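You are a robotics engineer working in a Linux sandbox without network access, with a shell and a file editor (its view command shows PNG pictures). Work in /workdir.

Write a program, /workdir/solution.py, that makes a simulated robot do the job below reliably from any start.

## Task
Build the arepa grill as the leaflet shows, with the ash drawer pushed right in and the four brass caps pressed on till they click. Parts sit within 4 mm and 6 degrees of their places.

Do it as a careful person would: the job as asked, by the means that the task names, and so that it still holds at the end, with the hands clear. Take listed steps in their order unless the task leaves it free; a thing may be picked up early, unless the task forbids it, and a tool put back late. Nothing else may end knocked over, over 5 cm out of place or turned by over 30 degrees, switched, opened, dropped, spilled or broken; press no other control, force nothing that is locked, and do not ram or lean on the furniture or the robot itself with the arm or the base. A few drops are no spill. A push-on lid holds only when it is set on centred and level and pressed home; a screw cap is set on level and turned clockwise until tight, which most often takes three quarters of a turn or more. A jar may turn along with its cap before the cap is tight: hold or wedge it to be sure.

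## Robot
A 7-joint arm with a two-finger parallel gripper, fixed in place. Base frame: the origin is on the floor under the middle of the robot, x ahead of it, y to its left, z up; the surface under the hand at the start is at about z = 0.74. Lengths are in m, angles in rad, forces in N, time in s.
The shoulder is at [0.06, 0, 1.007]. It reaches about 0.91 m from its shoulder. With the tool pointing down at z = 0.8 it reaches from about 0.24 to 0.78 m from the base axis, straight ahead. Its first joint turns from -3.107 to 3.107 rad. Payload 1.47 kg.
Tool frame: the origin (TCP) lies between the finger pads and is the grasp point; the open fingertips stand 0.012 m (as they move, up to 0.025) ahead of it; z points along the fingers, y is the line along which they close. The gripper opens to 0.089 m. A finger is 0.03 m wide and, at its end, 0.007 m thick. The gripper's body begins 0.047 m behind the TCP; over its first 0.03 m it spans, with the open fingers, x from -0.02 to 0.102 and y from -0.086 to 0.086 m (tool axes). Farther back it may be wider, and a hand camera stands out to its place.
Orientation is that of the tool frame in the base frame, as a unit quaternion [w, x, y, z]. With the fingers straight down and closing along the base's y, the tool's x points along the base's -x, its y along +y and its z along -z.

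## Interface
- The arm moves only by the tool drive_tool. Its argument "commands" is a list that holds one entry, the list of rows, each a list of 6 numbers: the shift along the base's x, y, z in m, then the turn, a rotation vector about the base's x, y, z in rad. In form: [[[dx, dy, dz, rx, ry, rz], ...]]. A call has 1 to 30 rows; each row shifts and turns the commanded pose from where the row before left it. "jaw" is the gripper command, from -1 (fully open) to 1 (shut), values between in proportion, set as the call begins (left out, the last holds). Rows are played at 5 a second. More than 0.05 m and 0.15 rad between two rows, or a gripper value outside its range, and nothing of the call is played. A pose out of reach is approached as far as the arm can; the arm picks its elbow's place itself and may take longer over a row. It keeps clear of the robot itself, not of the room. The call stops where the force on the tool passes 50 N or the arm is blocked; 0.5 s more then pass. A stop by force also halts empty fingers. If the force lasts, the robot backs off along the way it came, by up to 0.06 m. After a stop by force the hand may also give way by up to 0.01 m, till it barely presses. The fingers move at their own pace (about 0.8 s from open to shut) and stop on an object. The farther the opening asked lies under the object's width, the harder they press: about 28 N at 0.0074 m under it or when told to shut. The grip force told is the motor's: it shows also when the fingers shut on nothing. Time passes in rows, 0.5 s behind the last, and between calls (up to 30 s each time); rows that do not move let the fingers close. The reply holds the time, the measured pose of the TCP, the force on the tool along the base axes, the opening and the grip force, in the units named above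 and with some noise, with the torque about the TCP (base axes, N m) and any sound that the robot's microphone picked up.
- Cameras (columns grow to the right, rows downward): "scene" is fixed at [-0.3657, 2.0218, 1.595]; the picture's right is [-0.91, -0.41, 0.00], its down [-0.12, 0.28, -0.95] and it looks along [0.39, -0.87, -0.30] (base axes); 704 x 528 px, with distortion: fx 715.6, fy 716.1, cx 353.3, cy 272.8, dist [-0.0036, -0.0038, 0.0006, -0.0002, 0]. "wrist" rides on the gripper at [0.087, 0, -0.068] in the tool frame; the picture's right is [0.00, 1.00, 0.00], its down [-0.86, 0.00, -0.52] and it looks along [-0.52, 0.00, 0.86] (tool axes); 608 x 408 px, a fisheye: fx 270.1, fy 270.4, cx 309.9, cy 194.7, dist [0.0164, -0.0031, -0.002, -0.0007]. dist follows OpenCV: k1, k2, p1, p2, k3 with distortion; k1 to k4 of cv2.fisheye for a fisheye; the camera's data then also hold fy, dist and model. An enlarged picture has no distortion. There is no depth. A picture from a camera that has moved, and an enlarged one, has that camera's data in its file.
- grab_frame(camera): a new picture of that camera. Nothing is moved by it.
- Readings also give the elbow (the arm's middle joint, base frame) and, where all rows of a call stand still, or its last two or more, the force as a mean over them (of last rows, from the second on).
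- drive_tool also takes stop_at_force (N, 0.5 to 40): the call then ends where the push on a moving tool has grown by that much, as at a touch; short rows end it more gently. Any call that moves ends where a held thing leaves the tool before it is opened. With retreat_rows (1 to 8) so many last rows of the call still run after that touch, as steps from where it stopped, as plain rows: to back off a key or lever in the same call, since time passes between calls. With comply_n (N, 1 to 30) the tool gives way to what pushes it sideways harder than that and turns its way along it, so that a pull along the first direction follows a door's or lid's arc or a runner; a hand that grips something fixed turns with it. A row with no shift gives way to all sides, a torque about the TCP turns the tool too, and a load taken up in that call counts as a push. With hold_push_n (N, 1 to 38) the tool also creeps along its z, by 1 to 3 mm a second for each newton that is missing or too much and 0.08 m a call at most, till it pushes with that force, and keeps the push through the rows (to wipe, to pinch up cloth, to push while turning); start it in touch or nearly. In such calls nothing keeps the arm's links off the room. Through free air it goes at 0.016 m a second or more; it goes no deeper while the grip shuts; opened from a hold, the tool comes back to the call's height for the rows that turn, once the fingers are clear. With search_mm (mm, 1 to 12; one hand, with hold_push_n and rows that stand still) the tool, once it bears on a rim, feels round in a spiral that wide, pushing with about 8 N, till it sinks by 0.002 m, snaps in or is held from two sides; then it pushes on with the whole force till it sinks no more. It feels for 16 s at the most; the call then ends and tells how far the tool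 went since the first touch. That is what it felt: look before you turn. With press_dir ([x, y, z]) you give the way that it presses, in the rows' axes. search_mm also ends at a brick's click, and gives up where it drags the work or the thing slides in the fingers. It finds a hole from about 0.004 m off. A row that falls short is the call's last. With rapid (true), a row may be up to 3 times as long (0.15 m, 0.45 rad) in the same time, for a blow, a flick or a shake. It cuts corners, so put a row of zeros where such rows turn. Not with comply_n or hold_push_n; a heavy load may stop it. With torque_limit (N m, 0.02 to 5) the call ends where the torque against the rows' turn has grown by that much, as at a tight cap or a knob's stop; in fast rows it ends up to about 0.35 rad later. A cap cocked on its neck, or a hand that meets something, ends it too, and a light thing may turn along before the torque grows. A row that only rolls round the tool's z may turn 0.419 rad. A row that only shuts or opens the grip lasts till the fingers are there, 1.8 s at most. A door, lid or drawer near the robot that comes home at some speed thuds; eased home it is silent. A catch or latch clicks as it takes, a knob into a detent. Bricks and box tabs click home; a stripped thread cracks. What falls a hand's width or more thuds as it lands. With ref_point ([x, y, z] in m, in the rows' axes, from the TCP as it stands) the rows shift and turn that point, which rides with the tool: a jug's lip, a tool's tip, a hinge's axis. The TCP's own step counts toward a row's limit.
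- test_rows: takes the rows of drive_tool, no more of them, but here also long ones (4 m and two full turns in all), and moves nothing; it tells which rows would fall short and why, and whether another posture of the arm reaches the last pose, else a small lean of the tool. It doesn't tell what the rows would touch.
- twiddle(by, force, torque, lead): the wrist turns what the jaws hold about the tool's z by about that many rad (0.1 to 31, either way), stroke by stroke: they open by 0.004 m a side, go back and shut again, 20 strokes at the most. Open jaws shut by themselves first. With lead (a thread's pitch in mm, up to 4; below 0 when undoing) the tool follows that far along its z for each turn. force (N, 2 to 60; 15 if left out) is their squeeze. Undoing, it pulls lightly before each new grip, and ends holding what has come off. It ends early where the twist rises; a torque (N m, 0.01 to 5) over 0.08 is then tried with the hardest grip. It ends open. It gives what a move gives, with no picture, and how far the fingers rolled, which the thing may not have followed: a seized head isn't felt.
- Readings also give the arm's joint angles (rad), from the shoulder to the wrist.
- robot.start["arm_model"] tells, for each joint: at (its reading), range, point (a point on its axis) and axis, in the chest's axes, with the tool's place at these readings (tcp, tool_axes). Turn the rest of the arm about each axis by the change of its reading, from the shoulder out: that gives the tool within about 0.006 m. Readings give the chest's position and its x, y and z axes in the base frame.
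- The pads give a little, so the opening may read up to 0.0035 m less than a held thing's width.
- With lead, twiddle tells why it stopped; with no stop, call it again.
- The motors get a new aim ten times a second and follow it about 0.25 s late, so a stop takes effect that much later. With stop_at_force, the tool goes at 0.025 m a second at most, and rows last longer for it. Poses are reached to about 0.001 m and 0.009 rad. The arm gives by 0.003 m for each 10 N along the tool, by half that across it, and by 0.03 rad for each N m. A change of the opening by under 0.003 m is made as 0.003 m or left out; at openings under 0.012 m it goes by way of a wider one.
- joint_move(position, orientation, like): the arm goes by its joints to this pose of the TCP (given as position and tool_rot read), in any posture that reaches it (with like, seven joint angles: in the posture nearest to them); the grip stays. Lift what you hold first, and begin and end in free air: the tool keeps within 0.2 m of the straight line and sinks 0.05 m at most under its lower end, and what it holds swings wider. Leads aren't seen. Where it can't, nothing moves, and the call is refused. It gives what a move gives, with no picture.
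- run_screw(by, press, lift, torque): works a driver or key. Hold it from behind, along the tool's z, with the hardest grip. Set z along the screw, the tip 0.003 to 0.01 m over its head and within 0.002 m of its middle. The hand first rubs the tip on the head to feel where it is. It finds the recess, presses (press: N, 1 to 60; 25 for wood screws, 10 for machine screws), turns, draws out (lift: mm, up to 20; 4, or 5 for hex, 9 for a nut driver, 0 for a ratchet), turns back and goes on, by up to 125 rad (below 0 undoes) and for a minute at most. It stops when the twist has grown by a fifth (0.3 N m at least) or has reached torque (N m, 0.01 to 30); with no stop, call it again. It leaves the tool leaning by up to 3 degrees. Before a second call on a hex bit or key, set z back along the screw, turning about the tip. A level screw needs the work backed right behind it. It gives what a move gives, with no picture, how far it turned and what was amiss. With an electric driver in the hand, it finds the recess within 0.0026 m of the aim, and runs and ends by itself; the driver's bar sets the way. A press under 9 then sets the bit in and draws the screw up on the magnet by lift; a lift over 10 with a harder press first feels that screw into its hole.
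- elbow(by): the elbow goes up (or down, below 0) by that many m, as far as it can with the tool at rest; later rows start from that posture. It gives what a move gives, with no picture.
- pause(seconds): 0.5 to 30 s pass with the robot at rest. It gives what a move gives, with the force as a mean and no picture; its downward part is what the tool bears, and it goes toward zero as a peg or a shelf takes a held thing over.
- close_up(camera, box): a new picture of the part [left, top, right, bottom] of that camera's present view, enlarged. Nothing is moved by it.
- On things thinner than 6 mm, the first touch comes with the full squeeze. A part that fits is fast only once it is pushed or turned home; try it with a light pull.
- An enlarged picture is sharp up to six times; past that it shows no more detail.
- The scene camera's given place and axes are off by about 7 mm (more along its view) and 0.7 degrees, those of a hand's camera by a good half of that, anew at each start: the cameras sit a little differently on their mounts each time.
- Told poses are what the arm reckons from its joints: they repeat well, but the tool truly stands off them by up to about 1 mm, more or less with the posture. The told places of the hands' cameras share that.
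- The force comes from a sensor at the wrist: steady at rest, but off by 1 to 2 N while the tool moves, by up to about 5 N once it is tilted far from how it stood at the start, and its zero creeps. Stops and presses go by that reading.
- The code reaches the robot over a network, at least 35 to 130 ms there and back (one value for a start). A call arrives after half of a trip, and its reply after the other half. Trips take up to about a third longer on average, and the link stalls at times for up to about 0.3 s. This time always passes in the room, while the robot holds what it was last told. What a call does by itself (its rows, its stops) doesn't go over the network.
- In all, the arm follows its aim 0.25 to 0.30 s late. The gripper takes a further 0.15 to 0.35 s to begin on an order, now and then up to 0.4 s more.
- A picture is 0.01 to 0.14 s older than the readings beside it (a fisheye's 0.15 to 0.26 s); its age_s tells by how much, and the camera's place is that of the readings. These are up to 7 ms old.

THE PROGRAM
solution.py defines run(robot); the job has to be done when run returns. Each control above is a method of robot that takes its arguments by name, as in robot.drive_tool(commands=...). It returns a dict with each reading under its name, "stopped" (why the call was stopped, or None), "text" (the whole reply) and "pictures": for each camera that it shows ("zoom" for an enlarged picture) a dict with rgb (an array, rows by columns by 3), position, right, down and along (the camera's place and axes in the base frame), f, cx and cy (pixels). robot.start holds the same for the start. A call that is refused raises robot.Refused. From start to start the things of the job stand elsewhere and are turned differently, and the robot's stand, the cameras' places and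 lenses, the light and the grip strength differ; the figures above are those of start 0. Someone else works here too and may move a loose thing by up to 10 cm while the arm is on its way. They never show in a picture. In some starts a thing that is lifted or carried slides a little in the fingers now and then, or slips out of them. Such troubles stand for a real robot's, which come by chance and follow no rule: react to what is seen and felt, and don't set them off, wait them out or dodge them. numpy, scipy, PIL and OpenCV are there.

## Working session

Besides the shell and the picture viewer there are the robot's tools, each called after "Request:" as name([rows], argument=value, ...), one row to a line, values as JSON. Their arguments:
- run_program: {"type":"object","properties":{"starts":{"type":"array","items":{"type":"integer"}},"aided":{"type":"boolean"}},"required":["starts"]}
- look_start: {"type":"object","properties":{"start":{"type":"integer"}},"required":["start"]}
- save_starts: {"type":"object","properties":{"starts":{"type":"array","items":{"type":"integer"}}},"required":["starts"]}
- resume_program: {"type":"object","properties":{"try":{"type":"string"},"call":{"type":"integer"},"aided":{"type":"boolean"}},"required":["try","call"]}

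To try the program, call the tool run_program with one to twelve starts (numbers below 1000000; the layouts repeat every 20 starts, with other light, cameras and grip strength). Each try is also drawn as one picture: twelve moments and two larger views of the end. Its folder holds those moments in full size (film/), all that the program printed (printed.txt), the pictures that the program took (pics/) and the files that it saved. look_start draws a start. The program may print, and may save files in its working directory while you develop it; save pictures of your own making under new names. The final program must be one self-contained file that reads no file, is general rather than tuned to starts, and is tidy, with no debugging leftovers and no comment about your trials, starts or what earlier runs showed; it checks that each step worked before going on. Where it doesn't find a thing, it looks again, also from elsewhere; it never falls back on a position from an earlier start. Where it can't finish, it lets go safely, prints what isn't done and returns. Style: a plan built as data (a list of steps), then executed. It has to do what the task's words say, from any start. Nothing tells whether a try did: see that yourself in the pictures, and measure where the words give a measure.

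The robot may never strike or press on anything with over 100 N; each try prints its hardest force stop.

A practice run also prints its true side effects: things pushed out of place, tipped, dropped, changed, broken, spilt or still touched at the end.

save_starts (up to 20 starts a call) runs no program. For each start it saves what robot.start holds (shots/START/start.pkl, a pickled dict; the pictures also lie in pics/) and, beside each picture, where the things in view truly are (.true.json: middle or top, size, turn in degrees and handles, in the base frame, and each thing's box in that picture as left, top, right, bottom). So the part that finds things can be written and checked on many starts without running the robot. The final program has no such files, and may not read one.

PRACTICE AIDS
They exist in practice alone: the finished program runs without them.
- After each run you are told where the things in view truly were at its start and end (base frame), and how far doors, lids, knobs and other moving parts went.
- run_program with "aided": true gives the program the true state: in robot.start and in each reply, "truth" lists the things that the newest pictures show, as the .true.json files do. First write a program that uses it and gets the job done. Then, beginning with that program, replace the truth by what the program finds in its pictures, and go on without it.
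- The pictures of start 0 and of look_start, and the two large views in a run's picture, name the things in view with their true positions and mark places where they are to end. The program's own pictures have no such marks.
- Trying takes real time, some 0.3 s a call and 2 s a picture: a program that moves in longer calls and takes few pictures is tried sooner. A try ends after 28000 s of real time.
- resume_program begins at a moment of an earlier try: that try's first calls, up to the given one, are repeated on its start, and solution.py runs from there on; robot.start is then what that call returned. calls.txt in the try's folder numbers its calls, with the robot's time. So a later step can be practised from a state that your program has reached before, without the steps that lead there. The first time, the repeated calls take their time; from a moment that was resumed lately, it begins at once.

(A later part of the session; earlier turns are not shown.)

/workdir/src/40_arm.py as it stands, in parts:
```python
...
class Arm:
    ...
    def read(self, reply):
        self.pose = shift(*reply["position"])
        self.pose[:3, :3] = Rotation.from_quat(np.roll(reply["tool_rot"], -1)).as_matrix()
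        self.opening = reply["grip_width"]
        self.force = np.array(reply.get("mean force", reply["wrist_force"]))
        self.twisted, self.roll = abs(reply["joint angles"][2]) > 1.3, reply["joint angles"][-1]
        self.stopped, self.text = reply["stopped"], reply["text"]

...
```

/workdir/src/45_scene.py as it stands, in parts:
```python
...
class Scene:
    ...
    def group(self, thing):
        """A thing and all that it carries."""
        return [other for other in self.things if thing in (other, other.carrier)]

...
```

Request:
run_program(starts=[20,21,23,25,26,27,29,30,31,33,35,38], aided=true)

```text
start 20: the program ran to its end; ended at 163 s after 84 calls; force stops 0; side effects: none; picture: runs/014_start20/film.png
truly, at the start (base frame, m): grill base middle [0.522, 0.043, 0.757], turned -161.0 degrees; grooved corner post middle [0.435, 0.39, 0.813], turned -90.0 degrees; grooved corner post middle [0.435, 0.336, 0.813], turned -90.0 degrees; grooved corner post middle [0.435, 0.282, 0.813], turned -90.0 degrees; grooved corner post middle [0.435, 0.228, 0.813], turned -90.0 degrees; notched side panel middle [0.689, 0.315, 0.797], turned -90.0 degrees; ledged end panel middle [0.584, 0.315, 0.797], turned -90.0 degrees; notched side panel middle [0.639, 0.315, 0.797], turned -90.0 degrees; ledged end panel middle [0.531, 0.315, 0.797], turned -90.0 degrees; ash drawer middle [0.724, -0.5, 0.749], turned 17.0 degrees; charcoal grate middle [0.643, -0.213, 0.762], turned 1.0 degrees; grill bar middle [0.399, -0.368, 0.765], turned 0.0 degrees; grill bar middle [0.427, -0.368, 0.765], turned 0.0 degrees; grill bar middle [0.453, -0.368, 0.765], turned 0.0 degrees; grill bar middle [0.481, -0.368, 0.765], turned 0.0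 degrees; grill bar middle [0.509, -0.368, 0.765], turned 0.0 degrees
truly, at the end (base frame, m): grill base middle [0.522, 0.043, 0.757], turned -161.0 degrees; grooved corner post middle [0.435, 0.39, 0.813], turned -90.0 degrees; grooved corner post middle [0.435, 0.336, 0.813], turned -90.0 degrees; grooved corner post middle [0.435, 0.282, 0.813], turned -90.0 degrees; grooved corner post middle [0.435, 0.228, 0.813], turned -90.0 degrees; notched side panel middle [0.689, 0.315, 0.797], turned -90.0 degrees; ledged end panel middle [0.584, 0.315, 0.797], turned -90.0 degrees; notched side panel middle [0.639, 0.315, 0.797], turned -90.0 degrees; ledged end panel middle [0.531, 0.315, 0.797], turned -90.0 degrees; ash drawer middle [0.724, -0.5, 0.749], turned 17.0 degrees; charcoal grate middle [0.643, -0.213, 0.762], turned 1.0 degrees; grill bar middle [0.399, -0.368, 0.765], turned 0.0 degrees; grill bar middle [0.427, -0.368, 0.765], turned 0.0 degrees; grill bar middle [0.453, -0.368, 0.765], turned 0.0 degrees; grill bar middle [0.481, -0.368, 0.765], turned 0.0 degrees; grill bar middle [0.509, -0.368, 0.765], turned 0.0 degrees
                                                                                                                                                                                                                                                                                                                                                                                                                                                                                                                                                                                                                                                                                                                                                                                                                                                                                                                                                                                                                                                                                                                                                                                                                                                                                 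                                                                                                                                                                                                                                                                                                                                                                                                                                                                                                                                                                                                                                                                                                                                                                                                                                                                                                                                                                                                                                                                                                                                                                                                                                                                                 END c84 t163 cpu14 real312 rss222

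start 21: the program ran to its end; ended at 352 s after 185 calls; force stops 1, the hardest at 57 N; side effects: none; picture: runs/014_start21/film.png
truly, at the start (base frame, m): grill base middle [0.617, -0.081, 0.757], turned 103.0 degrees; grooved corner post middle [0.485, 0.29, 0.813], turned -90.0 degrees; grooved corner post middle [0.485, 0.236, 0.813], turned -90.0 degrees; grooved corner post middle [0.485, 0.182, 0.813], turned -90.0 degrees; grooved corner post middle [0.485, 0.128, 0.813], turned -90.0 degrees; notched side panel middle [0.739, 0.215, 0.797], turned -90.0 degrees; ledged end panel middle [0.634, 0.215, 0.797], turned -90.0 degrees; notched side panel middle [0.689, 0.215, 0.797], turned -90.0 degrees; ledged end panel middle [0.581, 0.215, 0.797], turned -90.0 degrees; ash drawer middle [0.747, -0.527, 0.749], turned 50.0 degrees; charcoal grate middle [0.691, -0.304, 0.762], turned 0.0 degrees; grill bar middle [0.449, -0.468, 0.765], turned 0.0 degrees; grill bar middle [0.477, -0.468, 0.765], turned 0.0 degrees; grill bar middle [0.503, -0.468, 0.765], turned 0.0 degrees; grill bar middle [0.531, -0.468, 0.765], turned 0.0 degrees; grill bar middle [0.559, -0.468, 0.765], turned 0.0 degrees
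truly, at the end (base frame, m): grill base middle [0.573, -0.072, 0.757], turned -74.0 degrees; grooved corner post middle [0.535, -0.193, 0.815], turned -74.0 degrees; grooved corner post middle [0.477, 0.009, 0.815], turned -74.0 degrees; grooved corner post middle [0.67, -0.154, 0.815], turned -73.0 degrees; grooved corner post middle [0.611, 0.048, 0.815], turned -73.0 degrees; notched side panel middle [0.742, 0.21, 0.797], turned -90.0 degrees; ledged end panel middle [0.634, 0.215, 0.797], turned -90.0 degrees; notched side panel middle [0.641, -0.053, 0.821], turned 106.0 degrees; ledged end panel middle [0.581, 0.215, 0.797], turned -90.0 degrees; ash drawer middle [0.747, -0.527, 0.749], turned 50.0 degrees; charcoal grate middle [0.691, -0.304, 0.762], turned 0.0 degrees; grill bar middle [0.449, -0.468, 0.765], turned 0.0 degrees; grill bar middle [0.477, -0.468, 0.765], turned 0.0 degrees; grill bar middle [0.503, -0.468, 0.765], turned 0.0 degrees; grill bar middle [0.531, -0.468, 0.765], turned 0.0 degrees; grill bar middle [0.559, -0.468, 0.765], turned 0.0 degrees
                                                                                                                                                                                                                                                                                                                                                                                                                                                                                                                                                                                                                                                                                                                                                                                                                                                                                                                                                                                                                                                                                                                                                                                                                                                                                                                                                   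                                                                                                                                                                                                                                                                                                                                                                                                                                                                                                                                                                                                                                                                                                                                                                                                                                                                                                                                                                                                                                                                                                                                                                                                              END c185 t352 cpu35 real763 rss274

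start 23: the program ran to its end; ended at 917 s after 459 calls; force stops 0; side effects: none; picture: runs/014_start23/film.png
truly, at the start (base frame, m): grill base middle [0.566, -0.021, 0.757], turned -153.0 degrees; grooved corner post middle [0.435, 0.34, 0.813], turned -90.0 degrees; grooved corner post middle [0.435, 0.286, 0.813], turned -90.0 degrees; grooved corner post middle [0.435, 0.232, 0.813], turned -90.0 degrees; grooved corner post middle [0.435, 0.178, 0.813], turned -90.0 degrees; notched side panel middle [0.689, 0.265, 0.797], turned -90.0 degrees; ledged end panel middle [0.584, 0.265, 0.797], turned -90.0 degrees; notched side panel middle [0.639, 0.265, 0.797], turned -90.0 degrees; ledged end panel middle [0.531, 0.265, 0.797], turned -90.0 degrees; ash drawer middle [0.804, -0.43, 0.749], turned -100.0 degrees; charcoal grate middle [0.637, -0.248, 0.762], turned -8.0 degrees; grill bar middle [0.399, -0.418, 0.765], turned 0.0 degrees; grill bar middle [0.427, -0.418, 0.765], turned 0.0 degrees; grill bar middle [0.453, -0.418, 0.765], turned 0.0 degrees; grill bar middle [0.481, -0.418, 0.765], turned 0.0 degrees; grill bar middle [0.509, -0.418, 0.765], turned 0.0 degrees
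truly, at the end (base frame, m): grill base middle [0.545, -0.024, 0.757], turned -65.0 degrees; grooved corner post middle [0.526, -0.149, 0.815], turned -65.0 degrees; grooved corner post middle [0.437, 0.041, 0.815], turned -65.0 degrees; grooved corner post middle [0.654, -0.09, 0.816], turned -65.0 degrees; grooved corner post middle [0.565, 0.101, 0.816], turned -65.0 degrees; notched side panel middle [0.482, -0.053, 0.821], turned 115.0 degrees; ledged end panel middle [0.591, -0.119, 0.821], turned -154.0 degrees; notched side panel middle [0.609, 0.006, 0.821], turned 115.0 degrees; ledged end panel middle [0.501, 0.072, 0.821], turned -155.0 degrees; ash drawer middle [0.53, -0.031, 0.761], turned -65.0 degrees; charcoal grate middle [0.546, -0.023, 0.828], turned 115.0 degrees; grill bar middle [0.515, 0.044, 0.863], turned 115.0 degrees; grill bar middle [0.528, 0.017, 0.863], turned 115.0 degrees; grill bar middle [0.54, -0.01, 0.863], turned 115.0 degrees; grill bar middle [0.553, -0.037, 0.863], turned 115.0 degrees; grill bar middle [0.565, -0.064, 0.863], turned 115.0 degrees
                                                                                                                                                                                                                                                                                                                                                                                                                                                                                                                                                                                                                                                                                                                                                                                                                                                                                                                                                                                                                                                                                                                                                                                                                                                                                                                                       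                                                                                                                                                                                                                                                                                                                                                                                                                                                                                                                                                                                                                                                                                                                                                                                                                                                                                                                                                                                                                                                                                                                                                                                                                         END c459 t917 cpu74 real2048 rss455

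start 25: the program ran to its end; ended at 888 s after 462 calls; force stops 1, the hardest at 50 N; side effects: ag cap on the floor; picture: runs/014_start25/film.png
truly, at the start (base frame, m): grill base middle [0.517, -0.074, 0.757], turned 179.0 degrees; grooved corner post middle [0.385, 0.29, 0.813], turned -90.0 degrees; grooved corner post middle [0.385, 0.236, 0.813], turned -90.0 degrees; grooved corner post middle [0.385, 0.182, 0.813], turned -90.0 degrees; grooved corner post middle [0.385, 0.128, 0.813], turned -90.0 degrees; notched side panel middle [0.639, 0.215, 0.797], turned -90.0 degrees; ledged end panel middle [0.534, 0.215, 0.797], turned -90.0 degrees; notched side panel middle [0.589, 0.215, 0.797], turned -90.0 degrees; ledged end panel middle [0.481, 0.215, 0.797], turned -90.0 degrees; ash drawer middle [0.745, -0.493, 0.749], turned 128.0 degrees; charcoal grate middle [0.59, -0.277, 0.762], turned -18.0 degrees; grill bar middle [0.349, -0.468, 0.765], turned 0.0 degrees; grill bar middle [0.377, -0.468, 0.765], turned 0.0 degrees; grill bar middle [0.403, -0.468, 0.765], turned 0.0 degrees; grill bar middle [0.431, -0.468, 0.765], turned 0.0 degrees; grill bar middle [0.459, -0.468, 0.765], turned 0.0 degrees
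truly, at the end (base frame, m): grill base middle [0.574, -0.076, 0.757], turned -77.0 degrees; grooved corner post middle [0.53, -0.194, 0.815], turned -77.0 degrees; grooved corner post middle [0.482, 0.011, 0.816], turned -77.0 degrees; grooved corner post middle [0.666, -0.162, 0.815], turned -77.0 degrees; grooved corner post middle [0.618, 0.043, 0.816], turned -77.0 degrees; notched side panel middle [0.506, -0.091, 0.821], turned 103.0 degrees; ledged end panel middle [0.599, -0.178, 0.821], turned -167.0 degrees; notched side panel middle [0.643, -0.06, 0.821], turned 103.0 degrees; ledged end panel middle [0.551, 0.027, 0.821], turned -167.0 degrees; ash drawer middle [0.558, -0.08, 0.761], turned -77.0 degrees; charcoal grate middle [0.575, -0.076, 0.828], turned 103.0 degrees; grill bar middle [0.559, -0.003, 0.863], turned 103.0 degrees; grill bar middle [0.564, -0.032, 0.863], turned 103.0 degrees; grill bar middle [0.571, -0.061, 0.863], turned 103.0 degrees; grill bar middle [0.579, -0.09, 0.863], turned 103.0 degrees; grill bar middle [0.585, -0.12, 0.863], turned 103.0 degrees
                                                                                                                                                                                                                                                                                                                                                                                                                                                                                                                                                                                                                                                                                                                                                                                                                                                                                                                                                                                                                                                                                                                                                                                                                                                                                                                                     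                                                                                                                                                                                                                                                                                                                                                                                                                                                                                                                                                                                                                                                                                                                                                                                                                                                                                                                                                                                                                                                                                                                                                                                                                           END c462 t888 cpu67 real1877 rss350

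start 26: the program ran to its end; ended at 900 s after 450 calls; force stops 0; side effects: none; picture: runs/014_start26/film.png
truly, at the start (base frame, m): grill base middle [0.387, 0.029, 0.757], turned -88.0 degrees; grooved corner post middle [0.385, 0.39, 0.813], turned -90.0 degrees; grooved corner post middle [0.385, 0.336, 0.813], turned -90.0 degrees; grooved corner post middle [0.385, 0.282, 0.813], turned -90.0 degrees; grooved corner post middle [0.385, 0.228, 0.813], turned -90.0 degrees; notched side panel middle [0.639, 0.315, 0.797], turned -90.0 degrees; ledged end panel middle [0.534, 0.315, 0.797], turned -90.0 degrees; notched side panel middle [0.589, 0.315, 0.797], turned -90.0 degrees; ledged end panel middle [0.481, 0.315, 0.797], turned -90.0 degrees; ash drawer middle [0.633, -0.408, 0.749], turned -5.0 degrees; charcoal grate middle [0.623, -0.084, 0.762], turned -84.0 degrees; grill bar middle [0.349, -0.368, 0.765], turned 0.0 degrees; grill bar middle [0.377, -0.368, 0.765], turned 0.0 degrees; grill bar middle [0.403, -0.368, 0.765], turned 0.0 degrees; grill bar middle [0.431, -0.368, 0.765], turned 0.0 degrees; grill bar middle [0.459, -0.368, 0.765], turned 0.0 degrees
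truly, at the end (base frame, m): grill base middle [0.505, 0.035, 0.757], turned -25.0 degrees; grooved corner post middle [0.571, -0.073, 0.816], turned 155.0 degrees; grooved corner post middle [0.38, 0.016, 0.815], turned 155.0 degrees; grooved corner post middle [0.63, 0.055, 0.815], turned -115.0 degrees; grooved corner post middle [0.439, 0.143, 0.816], turned -25.0 degrees; notched side panel middle [0.476, -0.029, 0.821], turned 155.0 degrees; ledged end panel middle [0.6, -0.008, 0.821], turned -115.0 degrees; notched side panel middle [0.535, 0.099, 0.821], turned 155.0 degrees; ledged end panel middle [0.409, 0.08, 0.821], turned -115.0 degrees; ash drawer middle [0.498, 0.02, 0.761], turned -25.0 degrees; charcoal grate middle [0.505, 0.036, 0.828], turned -25.0 degrees; grill bar middle [0.437, 0.067, 0.863], turned 155.0 degrees; grill bar middle [0.465, 0.055, 0.863], turned 155.0 degrees; grill bar middle [0.493, 0.042, 0.863], turned 155.0 degrees; grill bar middle [0.519, 0.03, 0.863], turned 155.0 degrees; grill bar middle [0.547, 0.017, 0.863], turned 155.0 degrees
                                                                                                                                                                                                                                                                                                                                                                                                                                                                                                                                                                                                                                                                                                                                                                                                                                                                                                                                                                                                                                                                                                                                                                                                                                                                                                                                                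                                                                                                                                                                                                                                                                                                                                                                                                                                                                                                                                                                                                                                                                                                                                                                                                                                                                                                                                                                                                                                                                                                                                                                                                                END c450 t900 cpu77 real1995 rss489

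start 27: the program ran to its end; ended at 557 s after 300 calls; force stops 1, the hardest at 50 N; side effects: none; picture: runs/014_start27/film.png
truly, at the start (base frame, m): grill base middle [0.612, -0.113, 0.757], turned -137.0 degrees; grooved corner post middle [0.435, 0.24, 0.813], turned -90.0 degrees; grooved corner post middle [0.435, 0.186, 0.813], turned -90.0 degrees; grooved corner post middle [0.435, 0.132, 0.813], turned -90.0 degrees; grooved corner post middle [0.435, 0.078, 0.813], turned -90.0 degrees; notched side panel middle [0.689, 0.165, 0.797], turned -90.0 degrees; ledged end panel middle [0.584, 0.165, 0.797], turned -90.0 degrees; notched side panel middle [0.639, 0.165, 0.797], turned -90.0 degrees; ledged end panel middle [0.531, 0.165, 0.797], turned -90.0 degrees; ash drawer middle [0.68, -0.571, 0.749], turned -91.0 degrees; charcoal grate middle [0.599, -0.343, 0.762], turned 1.0 degrees; grill bar middle [0.399, -0.518, 0.765], turned 0.0 degrees; grill bar middle [0.427, -0.518, 0.765], turned 0.0 degrees; grill bar middle [0.453, -0.518, 0.765], turned 0.0 degrees; grill bar middle [0.481, -0.518, 0.765], turned 0.0 degrees; grill bar middle [0.509, -0.518, 0.765], turned 0.0 degrees
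truly, at the end (base frame, m): grill base middle [0.571, -0.131, 0.757], turned -85.0 degrees; grooved corner post middle [0.51, -0.241, 0.815], turned -85.0 degrees; grooved corner post middle [0.493, -0.032, 0.815], turned -86.0 degrees; grooved corner post middle [0.65, -0.23, 0.815], turned -85.0 degrees; grooved corner post middle [0.633, -0.02, 0.815], turned -85.0 degrees; notched side panel middle [0.501, -0.136, 0.821], turned 95.0 degrees; ledged end panel middle [0.58, -0.235, 0.821], turned -175.0 degrees; notched side panel middle [0.641, -0.124, 0.821], turned 95.0 degrees; ledged end panel middle [0.563, -0.026, 0.821], turned -176.0 degrees; ash drawer middle [0.472, 0.41, 0.749], turned -92.0 degrees; charcoal grate middle [0.551, -0.37, 0.762], turned 1.0 degrees; grill bar middle [0.399, -0.518, 0.765], turned 0.0 degrees; grill bar middle [0.427, -0.518, 0.765], turned 0.0 degrees; grill bar middle [0.453, -0.518, 0.765], turned 0.0 degrees; grill bar middle [0.481, -0.518, 0.765], turned 0.0 degrees; grill bar middle [0.509, -0.518, 0.765], turned 0.0 degrees
                                                                                                                                                                                                                                                                                                                                                                                                                                                                                                                                                                                                                                                                                                                                                                                                                                                                                                                                                                                                                                                                                                                                                                                                                                                                                                                                                   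                                                                                                                                                                                                                                                                                                                                                                                                                                                                                                                                                                                                                                                                                                                                                                                                                                                                                                                                                                                                                                                                                                                                                                                                             END c300 t557 cpu44 real1165 rss274

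start 29: the program ran to its end; ended at 545 s after 279 calls; force stops 0; side effects: ag side is still touched; picture: runs/014_start29/film.png
truly, at the start (base frame, m): grill base middle [0.641, 0.012, 0.757], turned 14.0 degrees; grooved corner post middle [0.485, 0.39, 0.813], turned -90.0 degrees; grooved corner post middle [0.485, 0.336, 0.813], turned -90.0 degrees; grooved corner post middle [0.485, 0.282, 0.813], turned -90.0 degrees; grooved corner post middle [0.485, 0.228, 0.813], turned -90.0 degrees; notched side panel middle [0.739, 0.315, 0.797], turned -90.0 degrees; ledged end panel middle [0.634, 0.315, 0.797], turned -90.0 degrees; notched side panel middle [0.689, 0.315, 0.797], turned -90.0 degrees; ledged end panel middle [0.581, 0.315, 0.797], turned -90.0 degrees; ash drawer middle [0.803, -0.429, 0.749], turned 119.0 degrees; charcoal grate middle [0.672, -0.207, 0.762], turned 1.0 degrees; grill bar middle [0.449, -0.368, 0.765], turned 0.0 degrees; grill bar middle [0.477, -0.368, 0.765], turned 0.0 degrees; grill bar middle [0.503, -0.368, 0.765], turned 0.0 degrees; grill bar middle [0.531, -0.368, 0.765], turned 0.0 degrees; grill bar middle [0.559, -0.368, 0.765], turned 0.0 degrees
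truly, at the end (base frame, m): grill base middle [0.58, 0.018, 0.757], turned -110.0 degrees; grooved corner post middle [0.478, -0.056, 0.815], turned -110.0 degrees; grooved corner post middle [0.551, 0.14, 0.815], turned -110.0 degrees; grooved corner post middle [0.609, -0.105, 0.815], turned -110.0 degrees; grooved corner post middle [0.682, 0.092, 0.815], turned -110.0 degrees; notched side panel middle [0.524, 0.067, 0.937], turned -110.0 degrees; ledged end panel middle [0.634, 0.315, 0.797], turned -90.0 degrees; notched side panel middle [0.646, -0.006, 0.821], turned -110.0 degrees; ledged end panel middle [0.581, 0.315, 0.797], turned -90.0 degrees; ash drawer middle [0.803, -0.429, 0.749], turned 119.0 degrees; charcoal grate middle [0.672, -0.207, 0.762], turned 1.0 degrees; grill bar middle [0.449, -0.368, 0.765], turned 0.0 degrees; grill bar middle [0.477, -0.368, 0.765], turned 0.0 degrees; grill bar middle [0.503, -0.368, 0.765], turned 0.0 degrees; grill bar middle [0.531, -0.368, 0.765], turned 0.0 degrees; grill bar middle [0.559, -0.368, 0.765], turned 0.0 degrees
                                                                                                                                                                                                                                                                                                                                                                                                                                                                                                                                                                                                                                                                                                                                                                                                                                                                                                                                                                                                                                                                                                                                                                                                                                                                                                                                            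                                                                                                                                                                                                                                                                                                                                                                                                                                                                                                                                                                                                                                                                                                                                                                                                                                                                                                                                                                                                                                                                                                                                                                                                                    END c279 t544 cpu61 real1137 rss271

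start 30: the program ran to its end; ended at 973 s after 499 calls; force stops 0; side effects: none; picture: runs/014_start30/film.png
truly, at the start (base frame, m): grill base middle [0.552, 0.105, 0.757], turned -24.0 degrees; grooved corner post middle [0.435, 0.44, 0.813], turned -90.0 degrees; grooved corner post middle [0.435, 0.386, 0.813], turned -90.0 degrees; grooved corner post middle [0.435, 0.332, 0.813], turned -90.0 degrees; grooved corner post middle [0.435, 0.278, 0.813], turned -90.0 degrees; notched side panel middle [0.689, 0.365, 0.797], turned -90.0 degrees; ledged end panel middle [0.584, 0.365, 0.797], turned -90.0 degrees; notched side panel middle [0.639, 0.365, 0.797], turned -90.0 degrees; ledged end panel middle [0.531, 0.365, 0.797], turned -90.0 degrees; ash drawer middle [0.677, -0.339, 0.749], turned 106.0 degrees; charcoal grate middle [0.649, -0.138, 0.762], turned -18.0 degrees; grill bar middle [0.399, -0.318, 0.765], turned 0.0 degrees; grill bar middle [0.427, -0.318, 0.765], turned 0.0 degrees; grill bar middle [0.453, -0.318, 0.765], turned 0.0 degrees; grill bar middle [0.481, -0.318, 0.765], turned 0.0 degrees; grill bar middle [0.509, -0.318, 0.765], turned 0.0 degrees
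truly, at the end (base frame, m): grill base middle [0.534, 0.07, 0.757], turned -111.0 degrees; grooved corner post middle [0.432, -0.003, 0.815], turned 160.0 degrees; grooved corner post middle [0.506, 0.193, 0.815], turned 159.0 degrees; grooved corner post middle [0.563, -0.053, 0.816], turned -111.0 degrees; grooved corner post middle [0.637, 0.144, 0.816], turned -111.0 degrees; notched side panel middle [0.468, 0.095, 0.821], turned -111.0 degrees; ledged end panel middle [0.498, -0.028, 0.821], turned 159.0 degrees; notched side panel middle [0.6, 0.046, 0.821], turned -111.0 degrees; ledged end panel middle [0.572, 0.168, 0.821], turned 159.0 degrees; ash drawer middle [0.519, 0.076, 0.761], turned -111.0 degrees; charcoal grate middle [0.535, 0.071, 0.828], turned 70.0 degrees; grill bar middle [0.562, 0.14, 0.863], turned 69.0 degrees; grill bar middle [0.551, 0.113, 0.863], turned 69.0 degrees; grill bar middle [0.54, 0.085, 0.863], turned 69.0 degrees; grill bar middle [0.53, 0.056, 0.863], turned 70.0 degrees; grill bar middle [0.52, 0.028, 0.863], turned 69.0 degrees
                                                                                                                                                                                                                                                                                                                                                                                                                                                                                                                                                                                                                                                                                                                                                                                                                                                                                                                                                                                                                                                                                                                                                                                                                                                                                                                                                   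                                                                                                                                                                                                                                                                                                                                                                                                                                                                                                                                                                                                                                                                                                                                                                                                                                                                                                                                                                                                                                                                                                                                                                                                             END c499 t973 cpu71 real2144 rss437

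start 31: the program ran to its end; ended at 929 s after 474 calls; force stops 0; side effects: none; picture: runs/014_start31/film.png
truly, at the start (base frame, m): grill base middle [0.61, 0.035, 0.757], turned 55.0 degrees; grooved corner post middle [0.435, 0.39, 0.813], turned -90.0 degrees; grooved corner post middle [0.435, 0.336, 0.813], turned -90.0 degrees; grooved corner post middle [0.435, 0.282, 0.813], turned -90.0 degrees; grooved corner post middle [0.435, 0.228, 0.813], turned -90.0 degrees; notched side panel middle [0.689, 0.315, 0.797], turned -90.0 degrees; ledged end panel middle [0.584, 0.315, 0.797], turned -90.0 degrees; notched side panel middle [0.639, 0.315, 0.797], turned -90.0 degrees; ledged end panel middle [0.531, 0.315, 0.797], turned -90.0 degrees; ash drawer middle [0.79, -0.434, 0.749], turned 86.0 degrees; charcoal grate middle [0.622, -0.202, 0.762], turned -1.0 degrees; grill bar middle [0.399, -0.368, 0.765], turned 0.0 degrees; grill bar middle [0.427, -0.368, 0.765], turned 0.0 degrees; grill bar middle [0.453, -0.368, 0.765], turned 0.0 degrees; grill bar middle [0.481, -0.368, 0.765], turned 0.0 degrees; grill bar middle [0.509, -0.368, 0.765], turned 0.0 degrees
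truly, at the end (base frame, m): grill base middle [0.587, 0.022, 0.757], turned -63.0 degrees; grooved corner post middle [0.572, -0.104, 0.816], turned -153.0 degrees; grooved corner post middle [0.477, 0.084, 0.815], turned -63.0 degrees; grooved corner post middle [0.697, -0.04, 0.816], turned -63.0 degrees; grooved corner post middle [0.602, 0.148, 0.816], turned -63.0 degrees; notched side panel middle [0.525, -0.01, 0.821], turned 117.0 degrees; ledged end panel middle [0.636, -0.071, 0.821], turned -153.0 degrees; notched side panel middle [0.65, 0.054, 0.821], turned 117.0 degrees; ledged end panel middle [0.54, 0.116, 0.821], turned -153.0 degrees; ash drawer middle [0.572, 0.015, 0.761], turned -63.0 degrees; charcoal grate middle [0.588, 0.022, 0.828], turned 117.0 degrees; grill bar middle [0.554, 0.089, 0.863], turned 117.0 degrees; grill bar middle [0.568, 0.062, 0.863], turned 117.0 degrees; grill bar middle [0.582, 0.035, 0.863], turned 117.0 degrees; grill bar middle [0.595, 0.009, 0.863], turned 117.0 degrees; grill bar middle [0.608, -0.018, 0.863], turned 117.0 degrees
                                                                                                                                                                                                                                                                                                                                                                                                                                                                                                                                                                                                                                                                                                                                                                                                                                                                                                                                                                                                                                                                                                                                                                                                                                                                                                                                           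                                                                                                                                                                                                                                                                                                                                                                                                                                                                                                                                                                                                                                                                                                                                                                                                                                                                                                                                                                                                                                                                                                                                                                                                                     END c474 t929 cpu75 real1999 rss462

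start 33: the program ran to its end; ended at 477 s after 237 calls; force stops 0; side effects: none; picture: runs/014_start33/film.png
truly, at the start (base frame, m): grill base middle [0.66, -0.035, 0.757], turned 167.0 degrees; grooved corner post middle [0.535, 0.34, 0.813], turned -90.0 degrees; grooved corner post middle [0.535, 0.286, 0.813], turned -90.0 degrees; grooved corner post middle [0.535, 0.232, 0.813], turned -90.0 degrees; grooved corner post middle [0.535, 0.178, 0.813], turned -90.0 degrees; notched side panel middle [0.789, 0.265, 0.797], turned -90.0 degrees; ledged end panel middle [0.684, 0.265, 0.797], turned -90.0 degrees; notched side panel middle [0.739, 0.265, 0.797], turned -90.0 degrees; ledged end panel middle [0.631, 0.265, 0.797], turned -90.0 degrees; ash drawer middle [0.777, -0.49, 0.749], turned 123.0 degrees; charcoal grate middle [0.727, -0.242, 0.762], turned -1.0 degrees; grill bar middle [0.499, -0.418, 0.765], turned 0.0 degrees; grill bar middle [0.527, -0.418, 0.765], turned 0.0 degrees; grill bar middle [0.553, -0.418, 0.765], turned 0.0 degrees; grill bar middle [0.581, -0.418, 0.765], turned 0.0 degrees; grill bar middle [0.609, -0.418, 0.765], turned 0.0 degrees
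truly, at the end (base frame, m): grill base middle [0.584, -0.035, 0.757], turned -72.0 degrees; grooved corner post middle [0.549, -0.156, 0.815], turned -72.0 degrees; grooved corner post middle [0.485, 0.045, 0.815], turned -72.0 degrees; grooved corner post middle [0.682, -0.114, 0.815], turned -72.0 degrees; grooved corner post middle [0.619, 0.087, 0.815], turned -72.0 degrees; notched side panel middle [0.788, 0.259, 0.797], turned -90.0 degrees; ledged end panel middle [0.684, 0.265, 0.797], turned -90.0 degrees; notched side panel middle [0.651, -0.014, 0.821], turned 107.0 degrees; ledged end panel middle [0.631, 0.265, 0.797], turned -90.0 degrees; ash drawer middle [0.777, -0.49, 0.749], turned 123.0 degrees; charcoal grate middle [0.71, -0.27, 0.762], turned -1.0 degrees; grill bar middle [0.499, -0.418, 0.765], turned 0.0 degrees; grill bar middle [0.527, -0.418, 0.765], turned 0.0 degrees; grill bar middle [0.553, -0.418, 0.765], turned 0.0 degrees; grill bar middle [0.581, -0.418, 0.765], turned 0.0 degrees; grill bar middle [0.609, -0.418, 0.765], turned 0.0 degrees
                                                                                                                                                                                                                                                                                                                                                                                                                                                                                                                                                                                                                                                                                                                                                                                                                                                                                                                                                                                                                                                                                                                                                                                                                                                                                                                                                  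                                                                                                                                                                                                                                                                                                                                                                                                                                                                                                                                                                                                                                                                                                                                                                                                                                                                                                                                                                                                                                                                                                                                                                                                               END c237 t477 cpu39 real981 rss254

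start 35: the program ran to its end; ended at 531 s after 279 calls; force stops 1, the hardest at 50 N; side effects: none; picture: runs/014_start35/film.png
truly, at the start (base frame, m): grill base middle [0.688, 0.083, 0.757], turned -167.0 degrees; grooved corner post middle [0.535, 0.44, 0.813], turned -90.0 degrees; grooved corner post middle [0.535, 0.386, 0.813], turned -90.0 degrees; grooved corner post middle [0.535, 0.332, 0.813], turned -90.0 degrees; grooved corner post middle [0.535, 0.278, 0.813], turned -90.0 degrees; notched side panel middle [0.789, 0.365, 0.797], turned -90.0 degrees; ledged end panel middle [0.684, 0.365, 0.797], turned -90.0 degrees; notched side panel middle [0.739, 0.365, 0.797], turned -90.0 degrees; ledged end panel middle [0.631, 0.365, 0.797], turned -90.0 degrees; ash drawer middle [0.808, -0.439, 0.749], turned 167.0 degrees; charcoal grate middle [0.735, -0.137, 0.762], turned 14.0 degrees; grill bar middle [0.499, -0.318, 0.765], turned 0.0 degrees; grill bar middle [0.527, -0.318, 0.765], turned 0.0 degrees; grill bar middle [0.553, -0.318, 0.765], turned 0.0 degrees; grill bar middle [0.581, -0.318, 0.765], turned 0.0 degrees; grill bar middle [0.609, -0.318, 0.765], turned 0.0 degrees
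truly, at the end (base frame, m): grill base middle [0.577, 0.077, 0.757], turned -103.0 degrees; grooved corner post middle [0.485, -0.009, 0.815], turned -103.0 degrees; grooved corner post middle [0.532, 0.195, 0.815], turned -103.0 degrees; grooved corner post middle [0.621, -0.041, 0.815], turned -103.0 degrees; grooved corner post middle [0.669, 0.164, 0.815], turned -103.0 degrees; notched side panel middle [0.788, 0.358, 0.797], turned -90.0 degrees; ledged end panel middle [0.684, 0.365, 0.797], turned -90.0 degrees; notched side panel middle [0.645, 0.061, 0.821], turned -103.0 degrees; ledged end panel middle [0.631, 0.365, 0.797], turned -90.0 degrees; ash drawer middle [0.808, -0.439, 0.749], turned 167.0 degrees; charcoal grate middle [0.735, -0.137, 0.762], turned 14.0 degrees; grill bar middle [0.499, -0.318, 0.765], turned 0.0 degrees; grill bar middle [0.527, -0.318, 0.765], turned 0.0 degrees; grill bar middle [0.553, -0.318, 0.765], turned 0.0 degrees; grill bar middle [0.581, -0.318, 0.765], turned 0.0 degrees; grill bar middle [0.609, -0.318, 0.765], turned 0.0 degrees
                                                                                                                                                                                                                                                                                                                                                                                                                                                                                                                                                                                                                                                                                                                                                                                                                                                                                                                                                                                                                                                                                                                                                                                                                                                                                                                                           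                                                                                                                                                                                                                                                                                                                                                                                                                                                                                                                                                                                                                                                                                                                                                                                                                                                                                                                                                                                                                                                                                                                                                                                                                     END c279 t531 cpu54 real1058 rss269

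start 38: the program ran to its end; ended at 521 s after 275 calls; force stops 0; side effects: ag side is still touched; picture: runs/014_start38/film.png
truly, at the start (base frame, m): grill base middle [0.704, -0.039, 0.757], turned 106.0 degrees; grooved corner post middle [0.535, 0.34, 0.813], turned -90.0 degrees; grooved corner post middle [0.535, 0.286, 0.813], turned -90.0 degrees; grooved corner post middle [0.535, 0.232, 0.813], turned -90.0 degrees; grooved corner post middle [0.535, 0.178, 0.813], turned -90.0 degrees; notched side panel middle [0.789, 0.265, 0.797], turned -90.0 degrees; ledged end panel middle [0.684, 0.265, 0.797], turned -90.0 degrees; notched side panel middle [0.739, 0.265, 0.797], turned -90.0 degrees; ledged end panel middle [0.631, 0.265, 0.797], turned -90.0 degrees; ash drawer middle [0.808, -0.428, 0.749], turned -97.0 degrees; charcoal grate middle [0.699, -0.258, 0.762], turned -1.0 degrees; grill bar middle [0.499, -0.418, 0.765], turned 0.0 degrees; grill bar middle [0.527, -0.418, 0.765], turned 0.0 degrees; grill bar middle [0.553, -0.418, 0.765], turned 0.0 degrees; grill bar middle [0.581, -0.418, 0.765], turned 0.0 degrees; grill bar middle [0.609, -0.418, 0.765], turned 0.0 degrees
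truly, at the end (base frame, m): grill base middle [0.579, -0.029, 0.757], turned -71.0 degrees; grooved corner post middle [0.547, -0.151, 0.815], turned -71.0 degrees; grooved corner post middle [0.479, 0.048, 0.815], turned -71.0 degrees; grooved corner post middle [0.679, -0.106, 0.815], turned -71.0 degrees; grooved corner post middle [0.612, 0.093, 0.815], turned -71.0 degrees; notched side panel middle [0.522, -0.081, 0.913], turned 108.0 degrees; ledged end panel middle [0.684, 0.265, 0.797], turned -90.0 degrees; notched side panel middle [0.645, -0.008, 0.821], turned 109.0 degrees; ledged end panel middle [0.631, 0.265, 0.797], turned -90.0 degrees; ash drawer middle [0.808, -0.428, 0.749], turned -97.0 degrees; charcoal grate middle [0.699, -0.258, 0.762], turned -1.0 degrees; grill bar middle [0.499, -0.418, 0.765], turned 0.0 degrees; grill bar middle [0.527, -0.418, 0.765], turned 0.0 degrees; grill bar middle [0.553, -0.418, 0.765], turned 0.0 degrees; grill bar middle [0.581, -0.418, 0.765], turned 0.0 degrees; grill bar middle [0.609, -0.418, 0.765], turned 0.0 degrees
                                                                                                                                                                                                                                                                                                                                                                                                                                                                                                                                                                                                                                                                                                                                                                                                                                                                                                                                                                                                                                                                                                                                                                                                                                                                                                                                              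                                                                                                                                                                                                                                                                                                                                                                                                                                                                                                                                                                                                                                                                                                                                                                                                                                                                                                                                                                                                                                                                                                                                                                                                                  END c275 t521 cpu54 real1137 rss263
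```

```bash
cd /workdir && cat > dev/s.py <<'E'
import sys,glob,re
for f in sorted(glob.glob(f'/workdir/runs/{sys.argv[1]}*/printed.txt')):
    L=open(f).read().splitlines(); print('###',f.split('/')[-2],L[-1].strip()[:60]); step=''
    for l in L[:-1]:
        if l.startswith('=='): step=l[3:].split(' t')[0]; continue
        m=re.search(r'slid \[(.*)\]',l); slid=m and max(abs(float(x)) for x in m.group(1).split())>3.5
        if l.strip() and (not l.startswith(' ') and 'base c' not in l or 'UNSEEN' in l and '/0 ' not in l or 'thud' in l and 'SOUND' not in l or 'stopped' in l or 'OUT OF' in l or 'DROPPED' in l or slid):
            print('  ',(step+':' if l.startswith(' ') else ''),l.strip()[:int(sys.argv[2]) if len(sys.argv)>2 else 150])
E
python dev/s.py 014 135
```

```text
### 014_start20 END c84 t163 cpu14 real312 rss222
    finding the parts: the base is not where it was
    finding the parts: the base is not where it was
    finding the parts: the base is not where it was
    finding the parts: the base is not where it was
    Not done: finding the parts, base, post 1 of 4, post 2 of 4, post 3 of 4, post 4 of 4, side panel 1 of 2, side panel 2 of 2, end panel 
### 014_start21 END c185 t352 cpu35 real763 rss274
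    side panel 2 of 2: the side panel did not come free
   side panel 2 of 2 c162: c163 t320 at [734.7 209.9 859.5] F[4.2 3.9 1.0] w2.9 stopped in row 4: the force on the tool passed its limit at 57 N (the readings are
    side panel 2 of 2: the arm was stopped on its way
   side panel 2 of 2 c163: c164 t322 at [714.3 200.8 985.3] F[-0.4 0.0 -0.5] w0.0 stopped in row 4: the held thing left the tool; the commanded pose is now the me
    side panel 2 of 2: the arm was stopped on its way
   side panel 2 of 2 c163: DROPPED side panel c164 from [719.3 200.4 898.8]
    Not done: side panel 2 of 2, end panel 1 of 2, end panel 2 of 2, clearing the drawer's lane, drawer 1 of 1, grate 1 of 1, bar 1 of 6, b
### 014_start23 END c459 t917 cpu74 real2048 rss455
   drawer 1 of 1 c220: c238 t481 at [635.6 -427.1 940.2] F[0.2 -0.2 0.1] w50.0 None  OUT OF REACH
    drawer 1 of 1: a pose is out of reach
   drawer 1 of 1 c238: c239 t482 at [623.8 -426.0 938.5] F[0.3 -0.5 0.0] w50.0 None  OUT OF REACH
    drawer 1 of 1: a pose is out of reach
   drawer 1 of 1 c239: c240 t485 at [614.4 -427.0 936.9] F[0.2 -0.2 -0.2] w50.0 None  OUT OF REACH
    drawer 1 of 1: a pose is out of reach
   bar 6 of 6 c359: s91 c369 bar (held) sup 0.75>0.77>0.79/110 d[1.2 -0.2 -0.1][0.1 0.1 -0.1] vs truth [15.0 -26.5 30.3] yaw 0.3 tilt 11 slid [-0.8 -30.4 3
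### 014_start25 END c462 t888 cpu67 real1877 rss350
   finding: s4 c35 holder sup 0.37>0.27/370 UNSEEN d[3.6 -8.3 0.0][0.0 0.0 -0.0]
   base c38: c86 t175 at [526.2 -149.1 774.2] F[-0.1 -0.3 0.1] w70.5 stopped in row 5: the force on the tool passed its limit at 50 N (the readings 
   post 2 of 4 c131: s36 c141 post (held) sup 0.68>0.89>0.89/208 d[0.9 0.0 3.3][-0.1 -0.1 0.2] vs truth [-0.0 -0.7 0.6] yaw -0.4 tilt 0 slid [1.0 -0.6 3.9]
   drawer 1 of 1 c247: c273 t527 at [638.2 -409.5 914.6] F[0.2 0.2 -0.3] w0.0 stopped in row 4: the held thing left the tool; the commanded pose is now the me
    drawer 1 of 1: the arm was stopped on its way
   drawer 1 of 1 c247: DROPPED drawer c273 from [649.5 -489.5 883.4]
   drawer 1 of 1 c247: c276 t532 at [625.7 -415.9 949.2] F[0.3 0.4 -0.3] w88.8 None  OUT OF REACH
    drawer 1 of 1: a pose is out of reach
   drawer 1 of 1 c276: s72 c279 drawer sup 0.25>0.25/536 UNSEEN d[0.4 -3.2 -1.3][-0.0 -0.0 -6.8] vs truth [-1.4 2.6 142.6] yaw -7.8 tilt 0
    drawer 1 of 1: the drawer was not where it had been
   bar 6 of 6 c396: s103 c404 bar (held) sup 0.74>0.75>0.74/103 d[-0.4 0.2 -0.1][-0.1 0.2 0.2] vs truth [5.2 -28.6 30.9] yaw -0.1 tilt 11 slid [1.0 -28.7 3
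   cap 2 of 4 c432: c441 t857 at [328.4 -306.4 921.7] F[-0.2 0.1 0.0] w0.0 stopped in row 5: the held thing left the tool; the commanded pose is now the me
    cap 2 of 4: the arm was stopped on its way
   cap 2 of 4 c432: DROPPED cap c441 from [328.5 -306.5 893.7]
   cap 2 of 4 c432: c443 t859 at [328.7 -306.5 929.9] F[-0.2 0.2 -0.3] w0.0 None {'heard': 'thud, thud'}
    Not done: cap 2 of 4, cap 3 of 4, cap 4 of 4, withdrawing
### 014_start26 END c450 t900 cpu77 real1995 rss489
   finding: s4 c33 holder sup 0.40>0.40/368 UNSEEN d[-0.7 -4.5 0.0][0.0 0.0 0.0]
   bar 6 of 6 c359: s95 c367 bar (held) sup 0.78>0.78>0.78/68 d[0.5 0.3 -0.4][-0.1 0.1 -0.0] vs truth [26.7 -12.9 30.2] yaw 0.3 tilt 11 slid [1.1 -29.3 29.
### 014_start27 END c300 t557 cpu44 real1165 rss274
   finding: c25 t51 at [613.1 -112.9 776.5] F[-0.1 0.1 0.4] w0.0 stopped in row 18: the force on the tool passed its limit at 50 N (the readings ar
   base c35: s16 c91 base sup 0.17>0.18/722 UNSEEN d[-29.8 6.6 0.0][0.0 0.0 -10.5] vs truth [-30.7 50.2 4.0] yaw -44.9 tilt 0
   drawer 1 of 1 c253: c279 t526 at [391.3 407.1 935.6] F[-0.2 -1.0 -0.3] w0.0 stopped in row 6: the held thing left the tool; the commanded pose is now the m
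   drawer 1 of 1 c253: new keys {'heard': 'thud'}
    drawer 1 of 1: the arm was stopped on its way
   drawer 1 of 1 c253: DROPPED drawer c279 from [472.0 405.5 904.4]
    Not done: drawer 1 of 1, grate 1 of 1, bar 1 of 6, bar 2 of 6, bar 3 of 6, bar 4 of 6, bar 5 of 6, bar 6 of 6, cap 1 of 4, cap 2 of 4, 
### 014_start29 END c279 t544 cpu61 real1137 rss271
   base c35: s11 c59 base sup 0.19>0.19/748 UNSEEN d[11.9 -4.2 0.0][0.0 0.0 -3.5] vs truth [-47.6 2.1 3.9] yaw -23.3 tilt 0
   base c35: s19 c83 base sup 0.22>0.26/747 UNSEEN d[17.7 -9.3 0.0][0.0 0.0 5.4] vs truth [-37.8 -0.7 3.9] yaw 0.4 tilt 0
   base c35: s26 c107 base sup 0.22>0.23/698 UNSEEN d[20.5 34.1 0.0][0.0 0.0 -4.3] vs truth [7.6 -15.1 3.9] yaw -0.7 tilt 0
   base c35: s33 c131 base sup 0.24>0.27/709 UNSEEN d[24.2 19.4 0.0][0.0 0.0 -10.8] vs truth [4.1 -15.6 3.9] yaw -0.0 tilt 0
   base c35: c147 t306 at [575.8 -61.4 775.2] F[0.6 0.0 0.5] w70.7 stopped in row 3: the held thing left the tool; the commanded pose is now the mea
   side panel 2 of 2 c252: s72 c262 side panel (held) sup 0.70>0.69>0.68/97 d[0.1 -0.6 -1.7][-0.5 0.1 0.4] vs truth [-3.6 -6.1 9.8] yaw -0.1 tilt 11 slid [2.3 0.8
    side panel 2 of 2: the side panel did not go down
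   side panel 2 of 2 c267: s74 c269 side panel (held) sup 0.48>0.52>0.48/94 d[0.7 -0.2 -0.2][-0.8 0.1 0.2] vs truth [-5.0 -15.1 9.0] yaw -1.1 tilt 29 slid [11.7 -
    side panel 2 of 2: the side panel did not go down
   side panel 2 of 2 c272: s76 c274 side panel (held) sup 0.44>0.53>0.54/79 d[-1.9 -2.0 5.4][0.1 -1.6 0.2] vs truth [-9.8 -20.1 1.2] yaw -0.6 tilt 39 slid [17.7 0
    side panel 2 of 2: the side panel did not go down
   side panel 2 of 2 c277: s78 c279 side panel (held) sup 0.44>0.49>0.47/73 UNSEEN d[-5.0 0.1 -1.7][0.1 -2.3 0.1] vs truth [-13.1 -30.1 -1.4] yaw -0.9 tilt 47 sli
    side panel 2 of 2: the side panel is not seen in the fingers
    Not done: side panel 2 of 2, end panel 1 of 2, end panel 2 of 2, clearing the drawer's lane, drawer 1 of 1, grate 1 of 1, bar 1 of 6, b
### 014_start30 END c499 t973 cpu71 real2144 rss437
    bar 2 of 6: the fingers met something
    bar 2 of 6: the fingers met something
   bar 6 of 6 c400: s103 c410 bar (held) sup 0.73>0.71>0.71/99 d[2.2 0.3 -0.6][-0.1 0.2 -0.1] vs truth [-8.6 -29.1 30.2] yaw 0.2 tilt 11 slid [-0.0 -29.8 2
### 014_start31 END c474 t929 cpu75 real1999 rss462
    base: the fingers did not close on the part
   base c66: s16 c74 cap sup 0.22>0.27/81 UNSEEN d[-5.4 -2.0 0.0][0.0 0.0 1.2]
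   drawer 1 of 1 c240: c256 t503 at [663.8 -378.9 939.0] F[0.3 -0.1 0.2] w49.9 None  OUT OF REACH
    drawer 1 of 1: a pose is out of reach
   drawer 1 of 1 c256: c257 t505 at [659.5 -368.2 937.2] F[0.1 -0.4 0.0] w49.9 None  OUT OF REACH
    drawer 1 of 1: a pose is out of reach
   drawer 1 of 1 c257: c258 t506 at [664.4 -356.2 934.3] F[0.2 -0.1 0.0] w49.9 None  OUT OF REACH
    drawer 1 of 1: a pose is out of reach
    bar 2 of 6: the fingers met something
   bar 6 of 6 c374: s97 c382 bar (held) sup 0.73>0.70>0.70/109 d[-0.6 0.7 -0.5][-0.2 0.2 -0.4] vs truth [15.0 -28.7 31.3] yaw 0.3 tilt 11 slid [-1.0 -31.7 
### 014_start33 END c237 t477 cpu39 real981 rss254
   side panel 2 of 2 c209: c216 t446 at [770.8 259.7 979.6] F[-0.1 -0.2 -0.4] w0.0 stopped in row 4: the held thing left the tool; the commanded pose is now the m
    side panel 2 of 2: the arm was stopped on its way
   side panel 2 of 2 c209: DROPPED side panel c216 from [777.2 259.7 883.4]
    Not done: side panel 2 of 2, end panel 1 of 2, end panel 2 of 2, clearing the drawer's lane, drawer 1 of 1, grate 1 of 1, bar 1 of 6, b
### 014_start35 END c279 t531 cpu54 real1058 rss269
    finding the parts: the holder was not found
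   base c60: c109 t232 at [624.5 0.2 774.4] F[-0.7 -1.1 0.0] w62.4 stopped in row 3: the held thing left the tool; the commanded pose is now the mea
   base c60: c131 t271 at [665.2 157.4 773.2] F[-0.3 -0.7 -0.4] w70.3 stopped in row 3: the held thing left the tool; the commanded pose is now the 
    side panel 2 of 2: the fingers did not close on the part
   side panel 2 of 2 c243: c249 t488 at [783.7 364.2 847.1] F[1.2 -0.2 -0.3] w26.0 None  OUT OF REACH
    side panel 2 of 2: a pose is out of reach
   side panel 2 of 2 c249: c258 t502 at [781.8 352.7 893.2] F[-1.1 0.9 5.5] w0.0 stopped in row 4: the force on the tool passed its limit at 50 N (the readings ar
    side panel 2 of 2: the arm was stopped on its way
   side panel 2 of 2 c249: DROPPED side panel c258 from [790.0 351.4 797.1]
    Not done: side panel 2 of 2, end panel 1 of 2, end panel 2 of 2, clearing the drawer's lane, drawer 1 of 1, grate 1 of 1, bar 1 of 6, b
### 014_start38 END c275 t521 cpu54 real1137 rss263
   finding: s4 c33 holder sup 0.24>0.36/350 UNSEEN d[19.4 17.3 0.0][0.0 0.0 0.3]
   base c38: s17 c88 base sup 0.19>0.18/747 UNSEEN d[8.2 5.5 0.0][0.0 0.0 6.3] vs truth [-61.6 -30.6 5.4] yaw -12.9 tilt 0
   side panel 2 of 2 c247: s69 c256 side panel (held) sup 0.75>0.70>0.73/90 d[0.9 0.3 0.4][0.4 0.3 -0.5] vs truth [-2.1 7.0 13.7] yaw 0.3 tilt 10 slid [-3.4 0.7 1
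    side panel 2 of 2: the side panel did not go down
   side panel 2 of 2 c259: s71 c261 side panel (held) sup 0.60>0.61>0.70/91 d[-3.8 0.1 -6.9][0.1 12.9 -0.1] vs truth [-5.3 16.7 16.7] yaw 0.6 tilt 29 slid [6.7 0.
    side panel 2 of 2: the side panel did not go down
   side panel 2 of 2 c264: s73 c266 side panel (held) sup 0.58>0.66>0.69/92 d[-1.0 0.4 -3.1][0.3 4.0 -0.1] vs truth [-7.9 22.3 20.4] yaw 0.9 tilt 29 slid [17.2 0.
    side panel 2 of 2: the side panel did not go down
   side panel 2 of 2 c269: s75 c271 side panel (held) sup 0.53>0.63>0.62/91 d[-2.5 0.1 -4.1][0.0 5.5 -0.1] vs truth [-8.9 25.8 22.5] yaw 1.0 tilt 33 slid [21.9 0.
    side panel 2 of 2: the side panel did not go down
    Not done: side panel 2 of 2, end panel 1 of 2, end panel 2 of 2, clearing the drawer's lane, drawer 1 of 1, grate 1 of 1, bar 1 of 6, b
```

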